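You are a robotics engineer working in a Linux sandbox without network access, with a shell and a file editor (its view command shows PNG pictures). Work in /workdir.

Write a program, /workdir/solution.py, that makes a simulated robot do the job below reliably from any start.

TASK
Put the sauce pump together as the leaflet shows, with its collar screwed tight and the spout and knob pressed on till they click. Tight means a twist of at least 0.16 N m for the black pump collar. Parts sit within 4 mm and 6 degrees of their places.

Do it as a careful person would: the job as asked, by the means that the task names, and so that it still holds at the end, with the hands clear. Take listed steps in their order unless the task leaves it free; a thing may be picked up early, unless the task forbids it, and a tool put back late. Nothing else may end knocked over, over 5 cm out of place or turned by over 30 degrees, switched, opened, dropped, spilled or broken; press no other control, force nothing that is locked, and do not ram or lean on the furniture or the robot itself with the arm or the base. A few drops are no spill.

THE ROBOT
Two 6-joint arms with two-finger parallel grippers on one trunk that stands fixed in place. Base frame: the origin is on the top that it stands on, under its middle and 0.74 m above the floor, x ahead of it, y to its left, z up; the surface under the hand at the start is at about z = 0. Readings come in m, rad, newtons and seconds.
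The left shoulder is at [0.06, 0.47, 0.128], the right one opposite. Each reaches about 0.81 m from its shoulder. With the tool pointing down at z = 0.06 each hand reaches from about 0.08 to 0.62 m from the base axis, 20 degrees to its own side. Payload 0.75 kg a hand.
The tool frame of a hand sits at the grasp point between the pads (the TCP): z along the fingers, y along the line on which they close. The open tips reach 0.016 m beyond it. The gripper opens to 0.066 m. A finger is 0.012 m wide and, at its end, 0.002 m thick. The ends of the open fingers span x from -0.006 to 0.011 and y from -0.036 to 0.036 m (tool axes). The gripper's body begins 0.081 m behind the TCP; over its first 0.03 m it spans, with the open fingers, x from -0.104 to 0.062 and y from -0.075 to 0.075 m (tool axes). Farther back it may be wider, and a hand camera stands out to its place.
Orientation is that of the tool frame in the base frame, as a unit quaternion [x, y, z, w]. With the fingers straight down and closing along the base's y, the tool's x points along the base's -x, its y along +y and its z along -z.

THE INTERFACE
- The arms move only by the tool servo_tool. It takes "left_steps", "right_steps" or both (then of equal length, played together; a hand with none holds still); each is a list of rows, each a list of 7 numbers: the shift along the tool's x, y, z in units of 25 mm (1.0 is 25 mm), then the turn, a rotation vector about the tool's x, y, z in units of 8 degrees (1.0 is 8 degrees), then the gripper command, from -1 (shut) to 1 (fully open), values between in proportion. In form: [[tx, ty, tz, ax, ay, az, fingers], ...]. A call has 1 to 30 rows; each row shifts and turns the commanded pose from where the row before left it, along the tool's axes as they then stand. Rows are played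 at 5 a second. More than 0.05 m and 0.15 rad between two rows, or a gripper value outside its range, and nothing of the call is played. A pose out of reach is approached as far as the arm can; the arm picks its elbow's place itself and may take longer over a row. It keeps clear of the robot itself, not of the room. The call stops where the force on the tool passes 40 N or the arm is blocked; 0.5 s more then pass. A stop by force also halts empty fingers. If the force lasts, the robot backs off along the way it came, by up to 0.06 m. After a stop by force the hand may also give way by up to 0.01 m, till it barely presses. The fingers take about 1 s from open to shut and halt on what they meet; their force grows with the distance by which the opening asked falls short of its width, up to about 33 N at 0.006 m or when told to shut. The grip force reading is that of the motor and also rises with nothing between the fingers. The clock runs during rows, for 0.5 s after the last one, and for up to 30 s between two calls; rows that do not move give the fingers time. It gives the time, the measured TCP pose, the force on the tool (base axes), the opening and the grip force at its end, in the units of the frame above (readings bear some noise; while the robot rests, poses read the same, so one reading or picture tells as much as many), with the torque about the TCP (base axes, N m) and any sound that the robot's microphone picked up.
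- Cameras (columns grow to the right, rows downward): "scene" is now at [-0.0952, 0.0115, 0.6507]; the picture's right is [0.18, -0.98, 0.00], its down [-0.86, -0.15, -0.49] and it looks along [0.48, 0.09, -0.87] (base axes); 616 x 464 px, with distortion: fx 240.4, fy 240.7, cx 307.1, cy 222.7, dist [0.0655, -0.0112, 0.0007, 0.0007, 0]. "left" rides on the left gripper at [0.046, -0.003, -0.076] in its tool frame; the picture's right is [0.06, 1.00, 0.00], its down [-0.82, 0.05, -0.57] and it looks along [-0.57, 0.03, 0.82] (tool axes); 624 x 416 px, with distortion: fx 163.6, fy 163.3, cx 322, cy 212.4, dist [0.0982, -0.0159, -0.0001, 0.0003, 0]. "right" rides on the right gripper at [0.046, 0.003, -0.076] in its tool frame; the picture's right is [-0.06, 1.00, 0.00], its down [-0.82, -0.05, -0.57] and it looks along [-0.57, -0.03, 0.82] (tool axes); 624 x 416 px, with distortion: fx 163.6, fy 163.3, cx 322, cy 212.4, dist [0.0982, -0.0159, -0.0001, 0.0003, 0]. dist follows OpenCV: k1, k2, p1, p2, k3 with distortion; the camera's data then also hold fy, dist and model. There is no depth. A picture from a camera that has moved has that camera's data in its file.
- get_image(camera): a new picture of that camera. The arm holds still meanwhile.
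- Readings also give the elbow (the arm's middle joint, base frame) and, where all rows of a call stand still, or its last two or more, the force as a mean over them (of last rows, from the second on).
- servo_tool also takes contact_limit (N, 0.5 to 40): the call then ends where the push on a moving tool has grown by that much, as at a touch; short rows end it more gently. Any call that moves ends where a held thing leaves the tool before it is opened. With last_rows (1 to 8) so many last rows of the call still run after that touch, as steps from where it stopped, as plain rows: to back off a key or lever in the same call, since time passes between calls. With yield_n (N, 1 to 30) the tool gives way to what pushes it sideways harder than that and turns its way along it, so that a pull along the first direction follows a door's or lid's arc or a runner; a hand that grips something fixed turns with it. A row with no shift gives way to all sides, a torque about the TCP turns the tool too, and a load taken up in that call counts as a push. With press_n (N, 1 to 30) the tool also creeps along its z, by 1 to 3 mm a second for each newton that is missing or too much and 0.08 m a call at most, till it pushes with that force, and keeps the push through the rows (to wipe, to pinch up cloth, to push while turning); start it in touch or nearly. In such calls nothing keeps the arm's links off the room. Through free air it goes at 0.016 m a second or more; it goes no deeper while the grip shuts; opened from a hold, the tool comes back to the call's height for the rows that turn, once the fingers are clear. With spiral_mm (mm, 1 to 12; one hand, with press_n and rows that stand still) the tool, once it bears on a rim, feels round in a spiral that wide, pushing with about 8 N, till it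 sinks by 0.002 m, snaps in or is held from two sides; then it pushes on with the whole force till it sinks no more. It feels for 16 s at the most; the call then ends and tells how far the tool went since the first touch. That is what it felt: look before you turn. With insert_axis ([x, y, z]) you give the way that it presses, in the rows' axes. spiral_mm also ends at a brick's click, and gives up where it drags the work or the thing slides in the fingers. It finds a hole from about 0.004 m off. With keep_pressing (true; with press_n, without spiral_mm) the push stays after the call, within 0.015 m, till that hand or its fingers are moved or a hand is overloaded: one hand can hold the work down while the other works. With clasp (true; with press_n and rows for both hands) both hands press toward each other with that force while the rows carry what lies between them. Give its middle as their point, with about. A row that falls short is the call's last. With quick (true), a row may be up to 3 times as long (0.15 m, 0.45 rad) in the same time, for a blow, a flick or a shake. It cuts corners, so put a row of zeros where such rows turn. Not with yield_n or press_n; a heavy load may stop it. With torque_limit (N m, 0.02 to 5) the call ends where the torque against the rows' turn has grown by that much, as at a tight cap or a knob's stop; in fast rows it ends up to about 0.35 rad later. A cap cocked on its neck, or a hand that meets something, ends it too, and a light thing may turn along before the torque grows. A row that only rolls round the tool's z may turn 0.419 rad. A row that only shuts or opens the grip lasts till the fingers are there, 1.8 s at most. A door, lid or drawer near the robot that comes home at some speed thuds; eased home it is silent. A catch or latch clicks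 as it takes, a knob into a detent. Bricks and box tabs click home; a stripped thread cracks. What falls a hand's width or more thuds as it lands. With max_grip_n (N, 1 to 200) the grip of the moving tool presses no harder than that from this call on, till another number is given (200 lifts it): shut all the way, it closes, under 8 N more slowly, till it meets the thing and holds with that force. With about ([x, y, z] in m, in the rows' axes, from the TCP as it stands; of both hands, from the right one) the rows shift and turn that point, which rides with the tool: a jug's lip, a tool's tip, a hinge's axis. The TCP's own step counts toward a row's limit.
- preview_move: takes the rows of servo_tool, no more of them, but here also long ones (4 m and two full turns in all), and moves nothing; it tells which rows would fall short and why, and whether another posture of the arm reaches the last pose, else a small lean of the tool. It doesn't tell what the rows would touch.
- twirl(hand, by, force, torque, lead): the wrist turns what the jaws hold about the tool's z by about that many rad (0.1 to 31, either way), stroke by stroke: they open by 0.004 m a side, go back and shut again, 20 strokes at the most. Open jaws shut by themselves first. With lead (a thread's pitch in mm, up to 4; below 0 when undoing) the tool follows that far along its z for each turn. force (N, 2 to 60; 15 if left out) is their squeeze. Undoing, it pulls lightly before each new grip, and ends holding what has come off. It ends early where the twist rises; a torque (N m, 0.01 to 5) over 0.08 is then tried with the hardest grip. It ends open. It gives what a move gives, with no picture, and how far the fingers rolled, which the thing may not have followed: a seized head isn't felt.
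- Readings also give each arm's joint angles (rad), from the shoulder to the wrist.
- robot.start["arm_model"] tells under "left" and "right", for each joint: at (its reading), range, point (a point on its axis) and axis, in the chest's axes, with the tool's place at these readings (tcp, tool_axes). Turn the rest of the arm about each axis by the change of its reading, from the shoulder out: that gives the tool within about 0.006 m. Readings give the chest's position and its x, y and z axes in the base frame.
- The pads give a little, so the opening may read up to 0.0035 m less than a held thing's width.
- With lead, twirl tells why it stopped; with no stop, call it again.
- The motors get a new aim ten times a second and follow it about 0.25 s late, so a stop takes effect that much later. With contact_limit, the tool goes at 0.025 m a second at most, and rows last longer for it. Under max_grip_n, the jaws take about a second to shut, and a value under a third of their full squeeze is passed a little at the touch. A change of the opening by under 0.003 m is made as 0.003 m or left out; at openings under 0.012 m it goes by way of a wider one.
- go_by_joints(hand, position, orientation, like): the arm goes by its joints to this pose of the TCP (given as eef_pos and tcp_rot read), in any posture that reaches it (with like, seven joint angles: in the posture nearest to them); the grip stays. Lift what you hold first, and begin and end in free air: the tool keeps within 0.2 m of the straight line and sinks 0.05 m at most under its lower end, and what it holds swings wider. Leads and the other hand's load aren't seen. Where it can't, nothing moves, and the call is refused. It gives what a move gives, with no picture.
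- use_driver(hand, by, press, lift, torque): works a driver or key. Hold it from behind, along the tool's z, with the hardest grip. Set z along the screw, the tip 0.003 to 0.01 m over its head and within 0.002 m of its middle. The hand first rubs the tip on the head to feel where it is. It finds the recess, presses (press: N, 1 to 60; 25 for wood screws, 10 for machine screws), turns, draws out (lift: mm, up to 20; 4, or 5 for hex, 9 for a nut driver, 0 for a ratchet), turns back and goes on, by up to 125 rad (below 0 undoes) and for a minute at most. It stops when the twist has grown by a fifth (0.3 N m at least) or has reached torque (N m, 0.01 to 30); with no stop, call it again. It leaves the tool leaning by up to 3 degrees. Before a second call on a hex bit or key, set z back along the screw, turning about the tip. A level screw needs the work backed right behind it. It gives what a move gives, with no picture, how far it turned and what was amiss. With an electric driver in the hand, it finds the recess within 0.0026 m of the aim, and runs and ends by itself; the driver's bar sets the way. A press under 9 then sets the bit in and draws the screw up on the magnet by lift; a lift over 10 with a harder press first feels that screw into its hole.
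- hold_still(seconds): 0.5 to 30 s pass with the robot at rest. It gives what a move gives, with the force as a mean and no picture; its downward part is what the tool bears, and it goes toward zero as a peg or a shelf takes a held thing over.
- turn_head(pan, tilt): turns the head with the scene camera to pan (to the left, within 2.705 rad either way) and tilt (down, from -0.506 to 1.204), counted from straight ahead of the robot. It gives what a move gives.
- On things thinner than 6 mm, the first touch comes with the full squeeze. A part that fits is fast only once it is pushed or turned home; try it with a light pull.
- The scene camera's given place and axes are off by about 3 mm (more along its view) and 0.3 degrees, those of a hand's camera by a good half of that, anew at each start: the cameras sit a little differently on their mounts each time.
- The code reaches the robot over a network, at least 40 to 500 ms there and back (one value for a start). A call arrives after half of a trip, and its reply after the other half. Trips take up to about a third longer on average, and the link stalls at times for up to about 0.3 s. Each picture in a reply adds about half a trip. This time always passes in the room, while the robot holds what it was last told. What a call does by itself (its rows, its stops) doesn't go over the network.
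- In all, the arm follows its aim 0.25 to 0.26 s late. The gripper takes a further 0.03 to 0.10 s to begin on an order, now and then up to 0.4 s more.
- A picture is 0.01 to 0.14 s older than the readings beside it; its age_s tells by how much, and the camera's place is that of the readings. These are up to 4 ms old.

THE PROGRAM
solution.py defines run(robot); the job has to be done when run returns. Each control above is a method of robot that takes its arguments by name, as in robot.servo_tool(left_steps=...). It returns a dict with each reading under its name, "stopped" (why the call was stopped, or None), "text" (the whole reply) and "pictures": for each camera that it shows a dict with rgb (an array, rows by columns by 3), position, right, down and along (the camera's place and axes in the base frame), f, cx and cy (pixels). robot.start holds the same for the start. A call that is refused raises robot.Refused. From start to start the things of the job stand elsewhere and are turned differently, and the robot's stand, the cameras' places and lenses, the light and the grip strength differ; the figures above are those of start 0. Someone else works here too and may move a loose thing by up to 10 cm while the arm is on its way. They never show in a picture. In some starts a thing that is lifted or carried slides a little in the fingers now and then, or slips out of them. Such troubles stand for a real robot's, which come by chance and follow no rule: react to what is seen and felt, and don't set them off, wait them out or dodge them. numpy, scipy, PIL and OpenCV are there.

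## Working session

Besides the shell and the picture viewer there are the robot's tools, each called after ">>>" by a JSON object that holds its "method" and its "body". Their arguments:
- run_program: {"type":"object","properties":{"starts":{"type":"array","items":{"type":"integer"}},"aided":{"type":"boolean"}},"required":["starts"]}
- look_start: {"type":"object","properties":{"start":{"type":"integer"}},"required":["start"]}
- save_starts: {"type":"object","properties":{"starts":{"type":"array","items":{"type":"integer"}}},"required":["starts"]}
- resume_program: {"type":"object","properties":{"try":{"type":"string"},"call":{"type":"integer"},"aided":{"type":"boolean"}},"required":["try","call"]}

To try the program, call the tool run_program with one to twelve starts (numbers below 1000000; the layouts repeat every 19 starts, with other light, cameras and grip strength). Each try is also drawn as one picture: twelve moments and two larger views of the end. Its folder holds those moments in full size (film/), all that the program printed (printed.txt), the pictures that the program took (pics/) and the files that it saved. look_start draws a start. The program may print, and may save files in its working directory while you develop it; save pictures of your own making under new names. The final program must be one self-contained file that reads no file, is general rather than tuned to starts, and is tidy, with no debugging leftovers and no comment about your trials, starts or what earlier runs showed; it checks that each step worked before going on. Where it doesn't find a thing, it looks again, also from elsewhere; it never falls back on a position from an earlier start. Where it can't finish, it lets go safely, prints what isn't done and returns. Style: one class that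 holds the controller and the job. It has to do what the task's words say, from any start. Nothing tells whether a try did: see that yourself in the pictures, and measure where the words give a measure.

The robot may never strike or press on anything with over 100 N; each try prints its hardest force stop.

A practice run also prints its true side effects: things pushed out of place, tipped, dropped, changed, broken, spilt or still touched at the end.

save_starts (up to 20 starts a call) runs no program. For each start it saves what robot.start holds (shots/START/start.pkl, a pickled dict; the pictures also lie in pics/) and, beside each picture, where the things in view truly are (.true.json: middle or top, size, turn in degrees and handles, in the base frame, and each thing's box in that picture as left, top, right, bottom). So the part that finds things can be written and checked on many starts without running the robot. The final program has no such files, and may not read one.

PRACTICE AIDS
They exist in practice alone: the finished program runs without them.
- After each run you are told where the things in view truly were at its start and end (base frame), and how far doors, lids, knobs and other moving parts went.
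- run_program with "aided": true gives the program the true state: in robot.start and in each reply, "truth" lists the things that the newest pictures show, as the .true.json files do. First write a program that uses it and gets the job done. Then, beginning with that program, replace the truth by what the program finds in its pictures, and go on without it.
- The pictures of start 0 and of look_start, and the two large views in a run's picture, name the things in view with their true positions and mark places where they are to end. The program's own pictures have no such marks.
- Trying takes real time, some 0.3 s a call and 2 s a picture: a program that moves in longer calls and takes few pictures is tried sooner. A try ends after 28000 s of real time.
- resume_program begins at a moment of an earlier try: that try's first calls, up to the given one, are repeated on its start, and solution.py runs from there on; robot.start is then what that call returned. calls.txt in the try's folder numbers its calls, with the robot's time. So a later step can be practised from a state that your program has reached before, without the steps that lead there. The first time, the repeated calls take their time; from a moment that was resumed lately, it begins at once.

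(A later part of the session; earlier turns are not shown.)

```bash
cd /workdir; cat src/a_base.py src/b_shapes.py src/c_job.py
```

```text
"""Assemble the sauce pump: body into the well, then lid, plunger, collar, spout and knob.

The parts are found by fitting edge models to the pictures. One Kalman filter holds the places of
the parts and the errors of the arms and cameras, so that every picture also calibrates the arms.
Lengths are in metres, but the tables of shapes are in millimetres. Poses are 4 x 4 matrices.
"""
from types import SimpleNamespace as Bag

import cv2
import numpy as np
from scipy.spatial.transform import Rotation

MM = 0.001
DEG = np.pi / 180
UP = np.array([0.0, 0.0, 1.0])

# ---------------------------------------------------------------------------------------- poses


def frame(place=(0, 0, 0), axes=None):
    pose = np.eye(4)
    pose[:3, 3] = place
    if axes is not None:
        pose[:3, :3] = axes
    return pose


def turn(axis, angle):
    """Rotation matrix about the x (0), y (1) or z (2) axis."""
    matrix = np.eye(3)
    a, b = (axis + 1) % 3, (axis + 2) % 3
    matrix[a, a] = matrix[b, b] = np.cos(angle)
    matrix[b, a] = np.sin(angle)
    matrix[a, b] = -matrix[b, a]
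    return matrix


def twist(six):
    return frame(six[:3], cv2.Rodrigues(np.array(six[3:], float))[0])


def untwist(pose):
    return np.r_[pose[:3, 3], Rotation.from_matrix(pose[:3, :3]).as_rotvec()]


def inverse(pose):
    return frame(-pose[:3, 3] @ pose[:3, :3], pose[:3, :3].T)


def mapped(pose, points):
    return points @ pose[:3, :3].T + pose[:3, 3]


def shifted(pose, by):
    return frame(pose[:3, 3] + by, pose[:3, :3])


def between(a, b, share):
    step = untwist(inverse(a) @ b)
    return a @ twist(step * share)


def adjoint(pose):
    """Maps a small motion in the pose's own axes to one about the base frame's origin."""
    axes = pose[:3, :3]
    return np.block([[axes, np.cross(pose[:3, 3], axes.T).T], [np.zeros((3, 3)), axes]])


def yaw_of(pose):
    return np.arctan2(pose[1, 0] - pose[0, 1], pose[0, 0] + pose[1, 1])


def lean_of(pose):
    return np.arccos(np.clip(pose[2, 2], -1, 1))


def wrapped(angle):
    return (angle + np.pi) % (2 * np.pi) - np.pi


def pointing(heading, tilt):
    """Tool axes: fingers down but tilted toward the heading, the camera looking that way too."""
    return turn(2, heading) @ turn(1, np.pi - tilt)


def spread(shift, angle):
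    """Standard deviations of a pose, from millimetres and degrees (one value or three of each)."""
    return np.r_[np.broadcast_to(shift, 3) * MM, np.broadcast_to(angle, 3) * DEG]


# ----------------------------------------------------------------------------------------- arms

SIDE = {"left": 1, "right": -1}
OTHER = {"left": "right", "right": "left"}
SHOULDER = {hand: np.array([0.06, 0.47 * side, 0.128]) for hand, side in SIDE.items()}
UPPER_ARM, FOREARM, HAND = np.array([0.06, 0.0, 0.3]), 0.3, 0.2
LOWEST = np.array([-2.2, -1.6, 0.42, -2.6, 0.25, -2.98])
HIGHEST = np.array([2.2, 1.15, 2.95, 2.6, 2.12, 2.98])
FULL_OPENING = 0.066


def chain(hand, joints):
    """The tool's pose, a point on each joint's axis, and these axes."""
    side, shoulder = SIDE[hand], SHOULDER[hand]
    waist = turn(2, -side * joints[0])
    elbow = shoulder + waist @ turn(1, joints[1]) @ UPPER_ARM
    forearm = waist @ turn(1, joints[1] + joints[2] - np.pi / 2)
    wrist = elbow + FOREARM * forearm[:, 0]
    rolled = forearm @ turn(0, -side * joints[3])
    axes = rolled @ turn(1, joints[4] + np.pi / 2) @ turn(2, -side * joints[5])
    return (frame(wrist + HAND * axes[:, 2], axes),
            np.array([shoulder, shoulder, elbow, wrist, wrist, wrist]),
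            np.array([-side * UP, waist[:, 1], waist[:, 1], -side * forearm[:, 0], rolled[:, 1],
                      -side * axes[:, 2]]))


def solve(hand, pose, slack=0.0):
    """Joint angles for a tool pose (elbow up, wrist bent down), or None where it is out of range."""
    side, upper = SIDE[hand], np.linalg.norm(UPPER_ARM)
    wrist = pose[:3, 3] - HAND * pose[:3, 2] - SHOULDER[hand]
    span = np.linalg.norm(wrist)
    if not 0.05 < span < upper + FOREARM:
        return None
    heading, crank = np.arctan2(wrist[1], wrist[0]), np.arctan2(UPPER_ARM[0], UPPER_ARM[2])
    shoulder = (np.arccos(wrist[2] / span) - crank
                - np.arccos((upper ** 2 + span ** 2 - FOREARM ** 2) / (2 * upper * span)))
    elbow = crank + np.arccos((span ** 2 - upper ** 2 - FOREARM ** 2) / (2 * upper * FOREARM))
    rest = ((turn(2, heading) @ turn(1, shoulder + elbow - np.pi / 2)).T
            @ pose[:3, :3] @ turn(1, -np.pi / 2))
    joints = np.array([-side * heading, shoulder, elbow, -side * np.arctan2(rest[1, 0], -rest[2, 0]),
                       np.arccos(np.clip(rest[0, 0], -1, 1)), -side * np.arctan2(rest[0, 1], rest[0, 2])])
    give = slack * np.array([1, 1, 3, 3, 2, 1])
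    return joints if np.all(joints > LOWEST - give) and np.all(joints < HIGHEST + give) else None


def weight_torques(hand, joints, load):
    """The torque that gravity puts on each joint, with a load (kg) in the fingers."""
    tool, points, axes = chain(hand, joints)
    shoulder, elbow, wrist = points[1:4]
    masses = np.array([0.8, 0.32, 0.41, 0.12, 0.6 + load])
    centres = np.array([shoulder + 0.7 * (elbow - shoulder), elbow + 0.35 * (wrist - elbow),
                        elbow + 0.8 * (wrist - elbow), wrist + 0.05 * tool[:3, 2],
                        wrist + (0.069 + 0.22 * load) / masses[4] * tool[:3, 2]])
    arms = centres[None] - points[:, None]
    moments = arms[..., 0] * axes[:, 1:2] - arms[..., 1] * axes[:, :1]
    return 9.81 * (moments * np.triu(np.ones((6, 5)), -1)) @ masses


def servo_offset(hand, joints, load, ways):
    """How far each motor's aim must lie from its joint, against sag and friction, moving these ways."""
    torques = weight_torques(hand, joints, load)
    sag = torques * [0, 0.0028, 0.0023, 0.011, 0.006, 0]
    friction = np.abs(torques) * [0, 0.0014, 0.001, 0, 0, 0] + [0.0007, 0.004, 0.004, 0.0028, 0.0038, 0.0018]
    return ways * friction - sag


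# --------------------------------------------------------------------------------------- shapes

BARREL_X, RISER_X = -31, 31


def outline(half_x, half_y, z, cut=3):
    return [line for side in (-1, 1) for line in (
        ((cut - half_x, side * half_y, z), (half_x - cut, side * half_y, z)),
        ((side * half_x, cut - half_y, z), (side * half_x, half_y - cut, z)))]


def corners(half_x, half_y, low, high):
    return [((x, y, low), (x, y, high)) for x in (-half_x, half_x) for y in (-half_y, half_y)]


def circle(radius, z, count, x=0):
    return [(x + radius * np.cos(a), radius * np.sin(a), z) for a in np.arange(count) * 2 * np.pi / count]


def sheet(x, rise):
    """A point of the leaflet's face, which leans back."""
    return x, -92 + 153.5 * rise, 2 + 262 * rise


def box(low, high):
    """A convex solid as rows of (outward normal, offset)."""
    return np.c_[np.r_[np.eye(3), -np.eye(3)], np.r_[high, np.negative(low)]]


def edge_points(model, eye, count):
    """Points on a model's edges as seen from eye (in its frame), count for each stretch of edge,
    and the step from each point to the next."""
    ends = list(model.lines)
    for a, b, radius in model.tubes:
        along = (b - a) / np.linalg.norm(b - a)
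        out = eye - a - along * ((eye - a) @ along) + 1e-9
        near = min(radius / np.linalg.norm(out), 0.999)
        out /= np.linalg.norm(out)
        across = np.cross(along, out) * np.sqrt(1 - near ** 2)
        ends += [np.array([a, b]) + radius * (near * out + side * across) for side in (-1, 1)]
    ends = np.reshape(ends, (-1, 2, 3))
    steps = np.repeat((ends[:, 1] - ends[:, 0]) / count, count, axis=0)
    points = np.repeat(ends[:, 0], count, axis=0) + steps * np.tile(np.arange(count) + 0.5, len(ends))[:, None]
    angles = (np.arange(4 * count) + 0.5) * np.pi / (2 * count)
    round_ = np.c_[np.cos(angles), np.sin(angles), 0 * angles]
    return (np.vstack([points] + [(x, 0, z) + radius * round_ for x, z, radius in model.rings]),
            np.vstack([steps] + [np.cross(UP, round_) * radius * np.pi / (2 * count) for *_, radius in model.rings]))


def blocked(model, points, eye, skin=0.0004):
    """Whether the model's solids stand between each point and the eye (all in its frame)."""
    ray = eye - points + 1e-10
    hidden = np.zeros(len(points), bool)

    def radius_at(share, x):
        return np.hypot(points[:, 0] + share * ray[:, 0] - x, points[:, 1] + share * ray[:, 1])

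    def through_solid(enter, leave):
        hit = enter < leave
        for x, radius in model.holes:
            hit &= np.maximum(radius_at(enter, x), radius_at(leave, x)) > radius + skin
        return hit

    for block in model.blocks:
        rate = ray @ block[:, :3].T
        share = (block[:, 3] - skin - points @ block[:, :3].T) / rate
        hidden |= through_solid(np.where(rate < 0, share, 0).max(1), np.where(rate > 0, share, 1).min(1))
    for x, low, high, radius in model.drums:
        caps = (np.array([[low + skin], [high - skin]]) - points[:, 2]) / ray[:, 2]
        enter, leave = caps.min(0).clip(0), np.minimum(caps.max(0), 1)
        nearest = -((points[:, 0] - x) * ray[:, 0] + points[:, 1] * ray[:, 1]) / (ray[:, :2] ** 2).sum(1)
        hidden |= through_solid(enter, leave) & (radius_at(nearest.clip(enter, leave), x) < radius - skin)
    return hidden


def clearance(model, points):
    """A lower bound on each point's distance from the model's solids (points in its frame)."""
    gaps = [(points @ block[:, :3].T - block[:, 3]).max(1) for block in model.blocks]
    gaps += [np.maximum(np.hypot(points[:, 0] - x, points[:, 1]) - radius,
                        np.maximum(low - points[:, 2], points[:, 2] - high))
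             for x, low, high, radius in model.drums]
    return np.min(gaps, axis=0)


def skin_points(model):
    """Points all over a model's surface, to test its clearance from other things."""
    points = [edge_points(model, eye, 7)[0] for eye in np.eye(3)[:2]]
    points += [circle(radius, z, 8, x) for x, low, high, radius in model.drums for z in (low, high)]
    points += [[(x, y, z) for x in (block[0, 3], -block[3, 3]) for y in (block[1, 3], -block[4, 3])
                for z in (block[2, 3], -block[5, 3])] for block in model.blocks]
    points = np.vstack(points)
    return points[np.unique(np.round(points / 0.008), axis=0, return_index=True)[1]]


def shape(lines=(), rings=(), posts=(), tubes=(), blocks=(), drums=(), holes=(), spots=(), period=360,
          vivid=False, blur=0.25):
    """A model for the cameras and for keeping clear.

    Edges: lines, rings (x, z, radius), and the outlines of tubes (end, end, radius) and posts.
    Solids: blocks, drums and posts (x, bottom, top, radius), pierced by holes (x, radius).
    Spots: (colour, 1 or -1 for present or absent, points); a vivid thing is known by them.
    The shape repeats after period degrees, and its edges are true to blur millimetres.
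    """
    tubes = [*tubes, *(((x, 0, low), (x, 0, high), radius) for x, low, high, radius in posts)]
    model = Bag(lines=np.reshape(lines, (-1, 2, 3)) * MM, rings=np.reshape(rings, (-1, 3)) * MM,
                tubes=[(np.array(a) * MM, np.array(b) * MM, radius * MM) for a, b, radius in tubes],
                blocks=[block * [1, 1, 1, MM] for block in blocks],
                drums=np.reshape([*drums, *posts], (-1, 4)) * MM, holes=np.reshape(holes, (-1, 2)) * MM,
                spots=[(colour, sign, np.array(points) * MM) for colour, sign, points in spots],
                period=period * DEG, vivid=vivid, blur=blur * MM)
    model.skin = skin_points(model)
    return model


SHAPES = {
    "well": shape(
        lines=outline(72.6, 50, 95, 5) + outline(74.2, 51.4, 0, 5) + corners(73.2, 50.7, 12, 88),
        blocks=[box((71.9, -50.7, 0), (73.2, 50.7, 95)), box((-73.2, -50.7, 0), (-71.9, 50.7, 95)),
                box((-73.2, 49.4, 0), (73.2, 50.7, 95)), box((-73.2, -50.7, 0), (73.2, -49.4, 95)),
                box((-73.2, -50.7, 0), (73.2, 50.7, 5))],
        spots=[("red", 1, [(x, y, z) for x in (-36, 0, 36) for y in (-53, 53) for z in (41, 66)]),
               ("blue", -1, [(x, y, 20) for x in (-40, 40) for y in (-20, 20)])],
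        period=180, blur=0.4),
    "body": shape(
        lines=outline(52, 18, 11.5) + outline(52, 18, 0),
        rings=[(BARREL_X, 114, 10.9), (BARREL_X, 113.5, 14.6), (RISER_X, 113, 5.3)],
        posts=[(BARREL_X, 12, 102, 14.8), (RISER_X, 12, 102, 7.1), (RISER_X, 102, 113, 5.3)],
        blocks=[box((-52, -18, 0), (52, 18, 12))], drums=[(BARREL_X, 102, 113.5, 14.6)],
        spots=[("dark", 1, circle(4, 114, 4, BARREL_X))]),
    "lid": shape(
        lines=outline(78, 55.5, 10.3),
        rings=[(BARREL_X, 24, 21.5), (BARREL_X, 24, 15.5), (BARREL_X, 10.3, 21.5), (RISER_X, 10.3, 8.4)],
        blocks=[box((-78, -55.5, 8), (78, 55.5, 10.3))], drums=[(BARREL_X, 8, 24, 21.5)],
        holes=[(BARREL_X, 15.5), (RISER_X, 8.4)],
        spots=[("plain", 1, [(x, y, 10.5) for x in (-62, 5, 58) for y in (-38, 38)] + [(58, 0, 10.5)])]),
    "plunger": shape(
        rings=[(0, 61.5, 11.2), (0, 76.8, 11.2), (0, 144, 3.2)],
        posts=[(0, 61.5, 76.8, 11.2), (0, 77, 134, 5.5), (0, 134, 144, 3.2)], drums=[(0, 0, 61.5, 9.5)],
        spots=[("plain", 1, [(0, 0, 145)])], period=0),
    "collar": shape(
        rings=[(0, 0, 20.3), (0, 19.5, 20.3)], posts=[(0, 0, 19.5, 20.3)], holes=[(0, 6.5)],
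        spots=[("dark", 1, circle(14, 20, 6)), ("dark", -1, circle(33, 8, 8)), ("red", -1, circle(8, 20, 3)),
               ("blue", -1, circle(8, 20, 3))],
        period=0, vivid=True),
    "spout": shape(
        rings=[(0, 29.9, 7.5), (0, 27.7, 9.5), (0, 0, 9.5)], posts=[(0, 0, 27.7, 9.45)],
        tubes=[((10, 0, 22.4), (62, 0, 22.4), 4.8), ((71.5, 0, 17.3), (80.5, 0, 3.6), 4.8)],
        blocks=[box((9, -3.4, 19), (67, 3.4, 25.8)),
                np.r_[box((66, -3.4, 1), (84, 3.4, 24)), [(0.835, 0, 0.55, 72.6), (-0.835, 0, -0.55, -65.8)]]],
        drums=[(0, 27, 29.9, 7.5)]),
    "knob": shape(
        rings=[(0, 15.2, 19.2), (0, 26.2, 19.2)], posts=[(0, 15.2, 26.2, 19.2), (0, 0, 15.2, 10.5)],
        spots=[("red", 1, circle(13, 28, 6)), ("red", -1, circle(33, 15, 8))], period=0, vivid=True),
    "holder": shape(
        lines=outline(60, 35, 33.4) + outline(60, 35, 0) + corners(60, 35, 2, 31),
        blocks=[box((-60, -35, 0), (60, 35, 33.6)), box((50, -8, 33), (58, 8, 52))],
        spots=[("blue", 1, [(x, y, 34) for x in (-50, -10, 45) for y in (-26, 26)])], vivid=True, blur=0.4),
    "leaflet": shape(
        lines=[(sheet(x, rise), sheet(x + 103, rise)) for x in (-208, -104, 0, 104) for rise in (0, 1)]
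        + [(sheet(x, rise), sheet(x, rise + 0.33)) for x in (-210, 210) for rise in (0, 0.33, 0.67)],
        blocks=[np.r_[box((-210, -96, 0), (210, 96, 264)), [[0, -0.863, 0.505, 80]]]],
        spots=[("bright", 1, [sheet(x, rise) for x in (-195, -100, 0, 100, 195) for rise in (0.06, 0.3, 0.6, 0.96)])],
        vivid=True, blur=2),
    "stand": shape(
        blocks=[box((-220, y - 55, 0), (-20, y + 55, 45)) for y in (-470, 470)]
        + [box((-40, y - 100, 0), (160, y + 100, 15)) for y in (-470, 470)]
        + [box((-5, y - 65, 0), (125, y + 65, 90)) for y in (-470, 470)],
        drums=[(0, 0, 45, 53), (0, 45, 100, 38)] + [(2 - 0.26 * z, z, z + 110, 31) for z in (100, 200, 300, 400)]),
}

# The +y finger with the jaws shut, in the tool frame: its blade and its knuckle as convex hulls,
# and the edges of it that the hand's camera sees against the table.
FINGER_HULLS = [
    np.array([(7, 0, 16.5), (-3, 0, 16.5), (7, 2, 16.5), (-19, 6.8, -58), (18.5, 5.6, -38),
              (18, 24, -42), (-19, 24, -58)]) * MM,
    np.array([(x, y, z) for y in (6.3, 24.5) for x, z in
              ((18.5, -39), (25, -44), (28, -49), (28, -56), (19, -78), (-15, -60), (-15, -85))]) * MM]
FINGER_EDGES = np.array([((7, 0.36, 16.5), (-3, 0.36, 16.5)), ((-3.5, 0.94, 14), (-14, 2.05, -35)),
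                         ((8.23, 2.6, 15), (12.94, 11, -7))])
SHAPES.update(dict.fromkeys(SIDE, shape(
    lines=[(line + [0, FULL_OPENING / 2 / MM, 0]) * [1, side, 1] for line in FINGER_EDGES for side in (-1, 1)])))
# Balls (x, y, z, radius) that enclose a finger, and the rest of the hand.
FINGER_BALLS = np.array([(x, y, z, radius) for z, y, radius, xs in (
    (15, 1.2, 1.5, (-3, 2, 7)), (8, 2.5, 2.5, (-3, 2, 7)), (0, 4, 3.5, (-4, 2, 8)), (-10, 6.5, 5, (-4, 8)),
    (-22, 9.5, 7, (-5, 9)), (-36, 13, 9, (-6, 11)), (-52, 16, 11, (-8, 5, 18)), (-70, 16, 12, (-8, 12)))
    for x in xs]) * MM
HAND_BALLS = np.array([(x, y, -97, 18) for x in (-18, 18) for y in (-60, -30, 0, 30, 60)]
                      + [(48, 0, -80, 15), (-50, 0, -112, 24), (-80, 0, -106, 27), (0, 0, -135, 38),
                         (0, 0, -175, 40)]) * MM


def arm_balls(hand, tool, joints, opening):
    """Balls that enclose the fingers, the hand and the arm, in the base frame."""
    finger = FINGER_BALLS + [0, opening / 2, 0, 0]
    balls = np.vstack([finger, finger * [1, -1, 1, 1], HAND_BALLS])
    balls[:, :3] = mapped(tool, balls[:, :3])
    shoulder, elbow, wrist = chain(hand, joints)[1][1:4]
    links = np.vstack([np.linspace(wrist, elbow, 8), np.linspace(elbow, shoulder, 7)[1:5]])
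    return np.vstack([balls, np.c_[links, [0.045, 0.045, 0.04, 0.03, 0.03, 0.035, 0.045, 0.05] + [0.05] * 4]])


# ------------------------------------------------------------------------------------- pictures


def picture(camera, data):
    """A picture with what the edge and colour tests need, and the camera's pose as it is read."""
    rgb = data["rgb"].astype(np.float32)
    left, _, right = np.linalg.svd(np.c_[data["right"], data["down"], data["along"]])
    return Bag(eye=camera + " eye", balls=np.zeros((0, 4)), rgb=rgb, tones=16 * np.sqrt(rgb + 6), read=frame(data["position"], left @ right),
               focal=(float(data["f"]), float(data.get("fy", data["f"]))), centre=(float(data["cx"]), float(data["cy"])),
               lens=[float(k) for k in data.get("dist", np.zeros(5))], mask=np.zeros(rgb.shape[:2], np.uint8), maps={})


def pixels(view, points):
    """Where points in the camera's frame show in the picture."""
    flat = points[..., :2] / np.maximum(points[..., 2:], 0.002)
    x, y = flat[..., 0], flat[..., 1]
    square = np.minimum(x * x + y * y, 5.3)
    k1, k2, p1, p2 = view.lens[:4]
    scale = 1 + square * (k1 + k2 * square) + 2 * (p1 * y + p2 * x).clip(-0.01, 0.01)
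    return np.stack([(x * scale + p2 * square) * view.focal[0] + view.centre[0],
                     (y * scale + p1 * square) * view.focal[1] + view.centre[1]], -1)


def sample(image, places, blend=cv2.INTER_LINEAR, outside=0.0):
    """The image's values at an array of pixel places."""
    count = places.size // 2
    grid = np.zeros((-(-count // 1024) * 1024, 2), np.float32)
    grid[:count] = places.reshape(-1, 2).clip(-9999, 9999)
    values = cv2.remap(image, grid.reshape(-1, 1024, 2), None, blend, borderValue=(outside,) * 4)
    return values.reshape(len(grid), -1)[:count].reshape(places.shape[:-1] + image.shape[2:])


def finger_mask(view, mount, opening):
    """Marks the pixels that a hand's own fingers and body cover."""
    mask = np.zeros_like(view.mask)
    share = np.linspace(0, 1, 20)[:, None]
    for side in (-1, 1):
        for hull in FINGER_HULLS:
            points = mapped(inverse(mount), (hull + [0, opening / 2, 0]) * [1, side, 1])
            rim = cv2.convexHull((points[:, :2] / np.maximum(points[:, 2:], 0.004)).astype(np.float32))
            rim = (rim * (1 - share) + np.roll(rim, -1, axis=0) * share).reshape(-1, 2)
            cv2.fillPoly(mask, [pixels(view, np.c_[rim, np.ones(len(rim))]).round().astype(np.int32)], 1)
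    mask[int(view.centre[1] + 1.1 * view.focal[1]):] = 1
    return cv2.dilate(mask, np.ones((5, 5), np.uint8))


def colour_map(view, colour):
    """From -1 (surely not) to 1 (surely) for each pixel."""
    if colour not in view.maps:
        red, green, blue = np.moveaxis(cv2.GaussianBlur(view.rgb, (0, 0), 0.7), 2, 0)
        value = np.maximum(np.maximum(red, green), blue)
        usual = np.percentile(value[view.mask == 0], 65)
        if colour == "plain":
            level = 2 - cv2.morphologyEx(np.sqrt(value), cv2.MORPH_GRADIENT, np.ones((3, 3))) * 2.5
            level = np.minimum(level, (value / usual - 0.5) * 8)
        else:
            level = {"red": ((red - green) / (red + 15) - 0.31) * 10, "blue": ((blue - red) / (blue + 15) - 0.27) * 8,
                     "dark": (0.53 - value / usual) * 9, "bright": (blue / usual - 0.85) * 6}[colour]
        view.maps[colour] = (level.clip(-1, 1) * (view.mask == 0)).astype(np.float32)
    return view.maps[colour]


def edge_field(view, blur):
    """Blurred edge strength as a vector of twice the edge's angle: clutter cancels out in it."""
    if blur not in view.maps:
        tones = cv2.GaussianBlur(view.tones, (0, 0), 0.6)
        dx, dy = (cv2.Sobel(tones, cv2.CV_32F, *order, scale=0.125) for order in ((1, 0), (0, 1)))
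        field = np.dstack([(dx * dx - dy * dy).mean(2), (2 * dx * dy).mean(2)])
        field *= ((view.mask == 0) / (np.linalg.norm(field, axis=2) + 9))[..., None]
        view.maps[blur] = cv2.GaussianBlur(field, (0, 0), blur)
    return view.maps[blur]


def edge_match(view, blur, places, normals):
    field = sample(edge_field(view, blur), places)
    x, y = normals[..., 0], normals[..., 1]
    return field[..., 0] * (x * x - y * y) + field[..., 1] * 2 * x * y


def edge_peaks(view, places, normals, reach):
    """Offsets and weights of the best edges that cross each normal, within reach pixels."""
    offsets = np.arange(-np.ceil(reach) - 1, np.ceil(reach) + 1.1, 0.5)
    line = places[:, None] + offsets[:, None] * normals[:, None]
    aside = 1.2 * normals[:, None, ::-1] * [1, -1]
    tones = sum(sample(view.tones, line + k * aside, cv2.INTER_CUBIC) for k in (-1, 0, 1)) / 3
    slope = np.sqrt(((tones[:, 2:] - tones[:, :-2]) ** 2).mean(2))
    covered = sample(view.mask, line[:, 1:-1], cv2.INTER_NEAREST, 1) > 0
    before, here, after = slope[:, :-2], slope[:, 1:-1], slope[:, 2:]
    peak = (here > before) & (here >= after) & ~covered[:, :-2] & ~covered[:, 2:]
    where = offsets[2:-2] + peak * 0.25 * (before - after) / np.minimum(before - 2 * here + after, -1e-6)
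    weights = peak * here ** 2 / (here ** 2 + 9) * np.sqrt(here / (here + 25))
    best = np.argsort(-weights, axis=1)[:, :6]
    return np.take_along_axis(where, best, 1), np.take_along_axis(weights, best, 1)


def nearest_edges(peaks, offsets, width):
    """The offset of the edge near each expected offset, and how sure it is (0 to 1)."""
    where, weights = peaks
    pull = weights * np.exp(-0.5 * ((where - offsets[:, None]) / width) ** 2)
    total = pull.sum(1)
    return (pull * where).sum(1) / (total + 1e-9), total / (total + 0.08)


def distinct(keys, scores, apart, count):
    """The indices of the best scores whose keys lie this far apart."""
    order, chosen = np.argsort(-scores), []
    while len(order) and len(chosen) < count:
        chosen.append(order[0])
        order = order[np.linalg.norm(keys[order] - keys[order[0]], axis=1) > apart]
    return chosen


# ------------------------------------------------------------------------------------------ job

PAD = np.array([2, 0, 10]) * MM


def part(mass, grip, width, opening, tilt, base, seat, entry, clear, lift=30, swing=0):
    """A part, in millimetres and degrees, but kilograms for its mass.

    It is taken at grip, where it is this wide, best with the tool at this tilt; swing is the cost of a grip
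    in which its weight swings it. It belongs at seat in the frame of base. Its fit begins entry above
    the seat, it is clear of the pump from clear above it, and of its first place when raised by lift.
    """
    return Bag(mass=mass, grip=np.array(grip) * MM, width=width * MM, opening=opening * MM, tilt=tilt * DEG,
               base=base, seat=frame(np.array(seat) * MM), entry=entry * MM, clear=clear * MM, lift=lift * MM,
               swing=swing)


PARTS = {
    "body": part(0.1, (BARREL_X, 0, 95), 29.6, 48, 15, "well", (0, 0, 12), 16, 85, swing=1),
    "lid": part(0.1, (BARREL_X, 0, 19.5), 43, 64, 15, "body", (0, 0, 76), 30, 39, swing=1),
    "plunger": part(0.03, (0, 0, 122), 11, 32, 25, "body", (BARREL_X, 0, 14), 100, 100, lift=45),
    "collar": part(0.02, (0, 0, 12), 40, 62, 20, "body", (BARREL_X, 0, 108), 33, 50),
    "spout": part(0.03, (0, 0, 15), 18, 38, 20, "body", (RISER_X, 0, 102), 11, 11),
    "knob": part(0.02, (0, 0, 21), 39, 60, 25, "plunger", (0, 0, 133), 11, 11),
}
THINGS = ("well", "holder", "leaflet", *PARTS)
SOUGHT = ("well", "holder", "knob", "collar", "lid", "body", "leaflet", "plunger", "spout")
STOWED = {"plunger": frame((-0.030, 0, 0.006)), "spout": frame((0.020, 0, 0.034), turn(1, -DEG))}
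EYES = {camera: camera + " eye" for camera in (*SIDE, "scene")}

# What is unknown of an arm: its stand, its joints' offsets, their flex under load, and the rest (wobble).
ARM_ERRORS = np.r_[spread(3.5, 0.4), np.array([1.2, 1.2, 1.5, 2.8, 2.8, 2.5]) * DEG,
                   0, 0.005, 0.01, 0.03, 0.03, 0, spread(0.5, 0.15)]
SLIDE = spread((3, 0.5, 4), (3, 8, 6))
NUDGE = spread((8, 8, 0), (0, 0, 6))
BODY_PLAY = spread((0.7, 0.7, 0.2), 0.4)
STANDOFF = 0.055
THREAD_LENGTH, THREAD_LEAD, STROKE_STEP = 0.008, 0.0025 / (2 * np.pi), 3 * DEG
TIGHT = 0.4
WORKTOP = (0.22, 0.0, 0.6)
# Where a hand looks round from (x, y to its own side, z, heading and tilt in degrees).
LOOKOUTS = [(0.2, 0.25, 0.3, -20, 0), (0.28, 0.16, 0.29, -100, 15), (0.3, 0.1, 0.28, -50, -5)]
SURE, FOUND = 0.5, 0.54
```

```bash
cd /workdir; cat src/d_filter.py src/e_vision.py
```

```text
class Trouble(Exception):
    """A step did not go as it should."""


class PumpFitter:
    """Estimates where things are, plans and plays the arms' moves, and does the job."""

    def __init__(self, robot):
        self.robot = robot
        self.random = np.random.default_rng(0)
        self.readings, self.joints, self.aims, self.astray = {}, {}, {}, set(SIDE)
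        self.grips = dict.fromkeys(SIDE, FULL_OPENING)
        self.ways = {hand: np.zeros(6) for hand in SIDE}
        self.trims = {hand: np.zeros(6) for hand in SIDE}
        self.slots, size = {}, 0
        for name in (*SIDE, *EYES.values(), *THINGS):
            self.slots[name] = slice(size, size + (24 if name in SIDE else 6))
            size = self.slots[name].stop
        self.state, self.cov = np.zeros(size), np.zeros((size, size))
        self.parents, self.anchors = {}, {}
        self.traces, self.stowed, self.clicks = {}, set(STOWED), 0
        self.note(robot.start)
        for camera in EYES:
            view = picture(camera, robot.start["pictures"][camera])
            if camera in SIDE:
                self.cov[self.slots[camera], self.slots[camera]] = np.diag(ARM_ERRORS ** 2)
                self.put(view.eye, camera, inverse(self.read_pose(camera)) @ view.read, spread((1.3, 1.3, 2.5), 0.2))
                # The open fingers in its picture tell how the camera sits on the hand.
                self.accept(self.fitted(view, [camera], self.cov))
            else:
                self.put(view.eye, None, view.read, spread((2.5, 2.5, 4), 0.3))

    # ----------------------------------------------------------------------------------- filter

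    def read_pose(self, hand):
        return frame(self.readings[hand + "_eef_pos"], Rotation.from_quat(self.readings[hand + "_tcp_rot"]).as_matrix())

    def note(self, reply):
        """Takes in the readings of a reply."""
        self.readings.update(reply)
        self.clicks += any(sound in str(reply.get("heard")) for sound in ("snap", "click"))
        for hand in SIDE:
            self.follow(hand, self.read_pose(hand))
        return reply

    def follow(self, hand, pose):
        """Sets a hand's joints from its pose as read; what was learnt of its wobble fades as it moves."""
        joints = np.delete(self.readings[hand + "_joint angles"], 2)
        for _ in range(3):
            tool, points, axes = chain(hand, joints)
            rates = adjoint(inverse(tool)) @ np.r_[np.cross(points, axes).T, axes.T]
            joints = joints + np.linalg.solve(rates.T @ rates + 1e-6 * np.eye(6), rates.T @ untwist(inverse(tool) @ pose))
        keep = np.exp(-2 * np.linalg.norm(joints - self.joints.get(hand, joints)))
        wobble = slice(self.slots[hand].stop - 6, self.slots[hand].stop)
        self.state[wobble] *= keep
        self.cov[wobble] *= keep
        self.cov[:, wobble] *= keep
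        self.cov[wobble, wobble] += np.diag((1 - keep ** 2) * ARM_ERRORS[-6:] ** 2)
        self.joints[hand] = joints

    def held(self, hand):
        return next((name for name in PARTS if self.parents.get(name) == hand), None)

    def load(self, hand):
        return PARTS[self.held(hand)].mass if self.held(hand) else 0.0

    def known(self):
        return [name for name in THINGS if self.root(name) in self.parents]

    def root(self, name):
        """The outermost thing that a thing sits in or on, or the thing itself."""
        return self.root(self.parents[name]) if self.parents.get(name) in THINGS else name

    def family(self, root):
        """A thing and all that sits in or on it."""
        return [root] + [name for child in THINGS if self.parents.get(child) == root for name in self.family(child)]

    def true_tool(self, hand, joints, state=None):
        """Where the tool truly is at these joint readings, and how that follows from the arm's errors."""
        stand, offsets, flex, wobble = (self.state if state is None else state)[self.slots[hand]].reshape(4, 6)
        torques = weight_torques(hand, joints, self.load(hand))
        tool, points, axes = chain(hand, joints + offsets + flex * torques)
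        shoulder = frame(SHOULDER[hand])
        tool = shoulder @ twist(stand) @ inverse(shoulder) @ tool @ twist(wobble)
        columns = np.r_[np.cross(points, axes).T, axes.T]
        return tool, np.c_[adjoint(shoulder), columns, columns * torques, adjoint(tool)]

    def joints_for(self, hand, tool, slack=0.0):
        """The joint readings at which the tool truly has this pose, or None where it is out of reach."""
        stand, offsets, flex, wobble = self.state[self.slots[hand]].reshape(4, 6)
        shoulder = frame(SHOULDER[hand])
        joints = solve(hand, shoulder @ inverse(shoulder @ twist(stand)) @ tool @ inverse(twist(wobble)), slack)
        return None if joints is None else joints - offsets - flex * weight_torques(hand, joints, self.load(hand))

    def located(self, name, state=None):
        """The pose of a hand, camera or thing, and how its small motions follow from the state's."""
        state = self.state if state is None else state
        if name is None:
            return np.eye(4), np.zeros((6, len(state)))
        pose, rates = self.located(self.parents.get(name), state)
        if name in SIDE:
            pose, rates[:, self.slots[name]] = self.true_tool(name, self.joints[name], state)
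        else:
            pose = pose @ self.anchors[name] @ twist(state[self.slots[name]])
            rates[:, self.slots[name]] = adjoint(pose)
        return pose, rates

    def pose(self, name, within=None):
        return inverse(self.located(within)[0]) @ self.located(name)[0]

    def put(self, name, parent, anchor, doubt):
        """Starts a fresh estimate of a thing, in its parent's frame (None is the table)."""
        slot = self.slots[name]
        self.parents[name], self.anchors[name] = parent, anchor
        self.state[slot] = self.cov[slot] = self.cov[:, slot] = 0
        self.cov[slot, slot] = np.diag(doubt ** 2)

    def attach(self, name, parent):
        """From now on the thing moves with this parent."""
        (pose, rates), (base, base_rates) = self.located(name), self.located(parent)
        change = np.eye(len(self.state))
        change[self.slots[name]] = adjoint(inverse(pose)) @ (rates - base_rates)
        self.cov = change @ self.cov @ change.T
        self.parents[name], self.anchors[name] = parent, inverse(base) @ pose
        self.state[self.slots[name]] = 0

    def loosened(self, name, doubt):
        """The covariance if a thing may have moved: about the pads if it is held, else about its foot."""
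        pose, parent = self.pose(name), self.parents[name]
        pivot = self.pose(parent) @ frame(PAD) if parent in SIDE else frame(pose[:3, 3])
        effect = adjoint(inverse(pose) @ pivot) * doubt
        cov = self.cov.copy()
        cov[self.slots[name], self.slots[name]] += effect @ effect.T
        return cov

    # ----------------------------------------------------------------------------------- vision

    def shoot(self, camera):
        view = picture(camera, self.robot.get_image(camera=camera)["pictures"][camera])
        if camera in SIDE:
            self.follow(camera, view.read @ inverse(self.anchors[view.eye]))
            view.mask = finger_mask(view, self.pose(view.eye, camera), self.readings[camera + "_gripper_width"])
        else:
            self.anchors[view.eye] = view.read
        view.balls = np.vstack([self.balls(hand, self.joints[hand]) for hand in SIDE if hand != camera])
        return view

    def balls(self, hand, joints, opening=None):
        opening = self.readings[hand + "_gripper_width"] if opening is None else opening
        return arm_balls(hand, self.true_tool(hand, joints)[0], joints, opening)

    def in_sight(self, view, points, state=None, but=()):
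        """Whether each point (base frame) shows in the picture, with nothing known in front of it."""
        camera = self.located(view.eye, state)[0]
        eye, local = camera[:3, 3], mapped(inverse(camera), points)
        seen = (local[:, 2] > 0.015) & (np.hypot(local[:, 0], local[:, 1]) < 1.9 * local[:, 2])
        seen &= sample(view.mask, pixels(view, local), cv2.INTER_NEAREST, 1) == 0
        for name in (*self.known(), None):
            if name not in but and seen.any():
                back = inverse(self.located(name, state)[0])
                seen[seen] = ~blocked(SHAPES[name or "stand"], mapped(back, points[seen]), mapped(back, eye))
        rays, centres = points[seen] - eye, view.balls[:, :3] - eye
        lengths = np.linalg.norm(rays, axis=1)[:, None]
        along = (rays / lengths @ centres.T).clip(0, lengths)
        aside = (centres ** 2).sum(1) - 2 * along * (rays / lengths @ centres.T) + along ** 2
        seen[seen] = (aside > view.balls[:, 3] ** 2).all(1)
        return seen

    def marks(self, view, names, state):
        """The points on these things' edges that should show in the picture."""
        eye, count, parts = self.located(view.eye, state)[0][:3, 3], 10, []
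        for index, name in enumerate(names):
            pose = self.located(name, state)[0]
            points, steps = edge_points(SHAPES[name], mapped(inverse(pose), eye), count)
            parts.append((points, steps, np.full(len(points), index), mapped(pose, points)))
        points, steps, owners, world = map(np.concatenate, zip(*parts))
        seen = self.in_sight(view, world, state)
        return Bag(names=names, points=points[seen], steps=steps[seen], owners=owners[seen],
                   edges=np.flatnonzero(seen) // count)

    def projected(self, view, marks, state):
        """Where the marks show, their normals and weights, and how they move with their things' poses."""
        camera, camera_rates = self.located(view.eye, state)
        located = [self.located(name, state) for name in marks.names]
        poses = np.array([inverse(camera) @ pose for pose, _ in located])
        axes = poses[marks.owners, :3, :3]
        local = np.einsum("nij,nj->ni", axes, marks.points) + poses[marks.owners, :3, 3]
        places = pixels(view, local)
        slopes = np.stack([pixels(view, local + 1e-5 * axes[..., k]) - places for k in range(3)], -1) / 1e-5
        along = np.einsum("nij,nj->ni", slopes, marks.steps)
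        lengths = np.linalg.norm(along, axis=1) + 1e-9
        return Bag(places=places, normals=along[:, ::-1] * [1, -1] / lengths[:, None], weights=np.minimum(lengths / 4, 1),
                   slopes=np.concatenate([slopes, np.cross(marks.points[:, None], slopes)], -1),
                   scales=view.focal[0] / np.linalg.norm(local, axis=1),
                   rates=np.array([adjoint(inverse(pose)) @ (rates - camera_rates) for pose, rates in located]))

    def guesses(self, view, marks, cov):
        """Changes of the state, as likely as cov says, that lay the marks on edges of the picture."""
        shown = self.projected(view, marks, self.state)
        values, vectors = np.linalg.eigh(cov)
        root = vectors * np.sqrt(values.clip(0))
        moves = np.einsum("nij,njk->nik", shown.slopes, (shown.rates @ root)[marks.owners])
        basis = np.linalg.eigh(np.einsum("n,nij,nik->jk", shown.weights, moves, moves, optimize=True))[1][:, :-8:-1]
        moves = (moves @ basis).astype(np.float32)
        squares = (moves ** 2).sum(1)
        reach = np.sqrt(shown.weights @ squares ** 2 / (shown.weights @ squares + 1e-9)) + 1e-3
        if reach.max() < 1.3:
            return []
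        crowd = self.random.normal(0, 1.3, (2500, len(reach))) * (reach > 0.5)
        pull = 0.004 * np.sqrt(shown.weights.sum())
        for blur in (4, 2.5, 2.5, 1.5, 1.5, 1, 1):
            if blur > 1.5 * reach.max():
                continue
            places = shown.places.astype(np.float32) + np.tensordot(crowd.astype(np.float32), moves, (1, 2))
            scores = edge_match(view, blur, places, shown.normals) @ shown.weights - pull * (crowd ** 2).sum(1)
            best = distinct(crowd * reach, scores, 1.3 * blur, 30)
            leaders, crowd = crowd[best], np.repeat(crowd[best], 30, axis=0)
            crowd += self.random.normal(size=crowd.shape) * np.minimum(0.5 * blur / reach, 0.4) * (reach > 0.5)
            crowd[::30] = leaders
        return list(leaders[:5] @ (root @ basis).T)

    def refined(self, view, names, cov, step, wide=2.0):
        """Fits the things to the picture's edges from a guessed step of the state (an iterated Kalman update)."""
        marks = self.marks(view, names, self.state + step)
        count, edges = len(names), np.unique(marks.edges, return_inverse=True)[1]
        member = np.eye(count)[marks.owners]
        same_edge = np.eye(edges.max(initial=0) + 1)[edges]
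        gain, shares, surety = np.zeros((6 * count, 6 * count)), np.zeros(count), np.zeros(count)
        pulls = np.zeros(6 * count)
        rates = np.zeros((6 * count, len(step)))
        for width in (wide, 0.65 * wide, 0.8, 0.8) if len(edges) else ():
            shown = self.projected(view, marks, self.state + step)
            rates = shown.rates.reshape(6 * count, -1)
            slopes = np.einsum("nk,ni,nij->nkj", member, shown.normals, shown.slopes).reshape(len(edges), -1)
            peaks = edge_peaks(view, shown.places, shown.normals, 2.5 * width + 1)
            prior, start = rates @ cov @ rates.T, slopes @ (rates @ step)
            bias = 0.25 ** 2 + (shown.scales * np.array([SHAPES[name].blur for name in names])[marks.owners]) ** 2
            offsets = np.zeros(len(edges))
            for _ in range(4):
                found, sure = nearest_edges(peaks, offsets, width)
                weights = shown.weights * sure / (0.7 * width) ** 2
                # The points of one edge share an error of the model, so they count as less than their sum.
                shared = same_edge.T @ (slopes * weights[:, None])
                total = same_edge.T @ weights + same_edge.sum(0) / (same_edge.T @ bias)
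                weighted = weights[:, None] * (slopes - same_edge @ (shared / total[:, None]))
                information = weighted.T @ slopes
                solved = np.linalg.solve(np.eye(6 * count) + information @ prior,
                                         np.c_[weighted.T @ (found + start), information])
                pulls, gain = solved[:, 0], solved[:, 1:]
                offsets = slopes @ (prior @ pulls) - start
            step = cov @ (rates.T @ pulls)
            shares, surety = member.T @ shown.weights, member.T @ (shown.weights * sure)
        strain = pulls @ rates @ step
        return Bag(step=step, cov=cov, rates=rates, gain=gain, score=(surety - 0.35 * shares).sum() - 0.15 * strain,
                   shares=dict(zip(names, shares)), sure=dict(zip(names, surety / (shares + 1e-9))))

    def fitted(self, view, names, cov):
        marks = self.marks(view, names, self.state)
        steps = [np.zeros_like(self.state)] + (self.guesses(view, marks, cov) if len(marks.points) > 8 else [])
        return max((self.refined(view, names, cov, step) for step in steps), key=lambda fit: fit.score)

    def accept(self, fit):
        spill = fit.cov @ fit.rates.T
        cov = fit.cov - spill @ fit.gain @ spill.T
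        self.state, self.cov = self.state + fit.step, (cov + cov.T) / 2

    def hue(self, view, name, state):
        """How well the picture's colours suit a thing: from -1 to 1, and 0 where that can't be seen."""
        pose, camera, votes = self.located(name, state)[0], self.located(view.eye, state)[0], [[], []]
        for colour, sign, points in SHAPES[name].spots:
            points = mapped(pose, points)
            points = mapped(inverse(camera), points[self.in_sight(view, points, state)])
            if len(points):
                votes[sign < 0].append(sign * sample(colour_map(view, colour), pixels(view, points)).mean())
        return min(np.mean(votes[0] or 0), min(votes[1], default=1) + 0.5)

    def verdicts(self, view, fit):
        """For each thing that shows enough of itself: how surely it is where the fit has it (0 to 1)."""
        return {name: sure + 0.3 * min(self.hue(view, name, self.state + fit.step), 0) * SHAPES[name].vivid
                for name, sure in fit.sure.items() if fit.shares[name] > 6}

    def look(self, camera, *watched):
        """Takes a picture and learns from it; watched things are also sought a little way off."""
        view = self.shoot(camera)
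        names = self.known()
        fit = self.fitted(view, names, self.cov)
        for name in watched:
            if name in names:
                other = self.fitted(view, names, self.loosened(name, SLIDE if self.parents[name] in SIDE else NUDGE))
                if other.score > fit.score + 2 + 0.04 * sum(other.shares[kin] for kin in self.family(name)):
                    fit = other
        view.verdicts = self.verdicts(view, fit)
        trusted = [name for name in names if view.verdicts.get(name, 0) > SURE]
        if trusted:
            self.accept(self.refined(view, trusted, fit.cov, fit.step))
        return view

    def sightings(self, view, root, rest, near):
        """Poses on the table at which a thing, resting in this way, would best explain the picture."""
        camera = self.pose(view.eye)
        eye, back = camera[:3, 3], inverse(camera).astype(np.float32)
        family = [(SHAPES[name], rest @ self.pose(name, root)) for name in self.family(root)]
        height = max(mapped(pose, model.skin)[:, 2].max() for model, pose in family)
        size = max(np.abs(mapped(pose, model.skin)[:, :2]).max() for model, pose in family)
        blur = 1.5 if size < 0.15 else 4
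        pace = 2.3 * blur * (eye[2] + 0.03) / view.focal[0]
        spots = np.mgrid[-0.4:0.8:pace, -0.7:0.7:pace, :1].reshape(3, -1).T
        spots = spots[np.linalg.norm(spots[:, :2] - near[:2], axis=1) < near[2]]
        spots = spots[np.any([self.in_sight(view, spots + z * UP, but=self.family(root)) for z in (0.01, height)], axis=0)]
        for name in (*self.known(), None):
            if name not in self.family(root):
                spots = spots[clearance(SHAPES[name or "stand"], mapped(inverse(self.pose(name)), spots + 0.007 * UP)) > 0.012]
        if not len(spots):
            return []
        bearings = np.arctan2(*(spots - eye).T[1::-1])
        distance = np.median(np.linalg.norm((spots - eye)[:, :2], axis=1))
        period = 2 * np.pi if len(family) > 1 or lean_of(rest) > 0.1 else SHAPES[root].period
        rows = []
        for aspect in np.arange(0, period + 1e-3, min(pace / size, 15 * DEG)):
            local_eye = turn(2, -aspect) @ [-distance, 0, eye[2]]
            cos, sin = (wave(bearings + aspect).astype(np.float32)[:, None] for wave in (np.cos, np.sin))

            def shown(points):
                x, y, z = points.T.astype(np.float32)
                world = np.stack([cos * x - sin * y, sin * x + cos * y, z + 0 * cos], -1)
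                return pixels(view, mapped(back, world + spots[:, None].astype(np.float32)))

            def facing(points):
                return ~np.any([blocked(model, mapped(inverse(pose), points), mapped(inverse(pose), local_eye))
                                for model, pose in family], axis=0)

            edges = [(mapped(pose, points), steps @ pose[:3, :3].T) for model, pose in family
                     for points, steps in [edge_points(model, mapped(inverse(pose), local_eye), 8)]]
            points, steps = map(np.vstack, zip(*edges))
            lengths = np.cumsum(np.linalg.norm(steps, axis=1) * facing(points))
            chosen = np.searchsorted(lengths, (np.arange(48) + 0.5) / 48 * lengths[-1])
            places = shown(points[chosen])
            along = shown(points[chosen] + steps[chosen]) - places
            normals = along[..., ::-1] * [1, -1] / (np.linalg.norm(along, axis=-1, keepdims=True) + 1e-6)
            scores = edge_match(view, blur, places, normals).mean(1) * blur / 1.5
            for colour, sign, points in SHAPES[root].spots:
                points = mapped(rest, points)
                points = points[facing(points)]
                votes = sign * sample(colour_map(view, colour), shown(points)).mean(1) if len(points) else -sign
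                scores += 0.06 * (1 + SHAPES[root].vivid) * (votes - 1)
            best = np.argsort(-scores)[:40]
            rows.append(np.c_[scores[best], spots[best, :2], bearings[best] + aspect])
        rows = np.vstack(rows)
        keys = np.c_[rows[:, 1:3] / pace, 4 * np.cos(rows[:, 3]) * (period > 0), 4 * np.sin(rows[:, 3]) * (period > 0)]
        return [frame((x, y, 0), turn(2, yaw)) @ rest for _, x, y, yaw in rows[distinct(keys, rows[:, 0], 1.6, 20)]]

    def find(self, view, root, near, rests=(np.eye(4),)):
        """Seeks a thing on the table within a circle (x, y, radius), and tells whether it was found."""
        self.put(root, None, frame(-UP), spread(0, 0))
        if root == "holder":
            for name in self.stowed:
                self.put(name, root, STOWED[name], spread(0.7, (0.6, 0.6, 2)))
        family, best = self.family(root), (-np.inf, None)
        for pose in [pose for rest in rests for pose in self.sightings(view, root, rest, np.array(near))]:
            for wide in (2.0 + 2 * (root == "leaflet"), 1.5):
                self.put(root, None, pose, spread(0, 0))
                fit = self.refined(view, family, self.loosened(root, NUDGE), np.zeros_like(self.state), wide)
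                pose = self.located(root, self.state + fit.step)[0]
            shares = sum(fit.shares.values())
            sure = sum(fit.sure[name] * fit.shares[name] for name in family) / (shares + 2)
            merit = sure + 0.15 * (1 + SHAPES[root].vivid) * (self.hue(view, root, self.state + fit.step) - 1) * bool(SHAPES[root].spots)
            if merit > best[0] and self.gap(mapped(pose, SHAPES[root].skin), family).min() > -0.006:
                best = (merit, pose)
        self.merit = best[0]
        if best[0] < FOUND:
            del self.parents[root]
            return False
        self.put(root, None, best[1], spread(0, 0))
        self.accept(self.refined(view, family, self.loosened(root, NUDGE), np.zeros_like(self.state)))
        return True

    def gap(self, points, but=()):
        """How far each point lies from the things (all but these) and from the robot's stand."""
        return np.min([clearance(SHAPES[name or "stand"], mapped(inverse(self.pose(name)), points))
                       for name in (*self.known(), None) if name is None or name not in but], axis=0)
```

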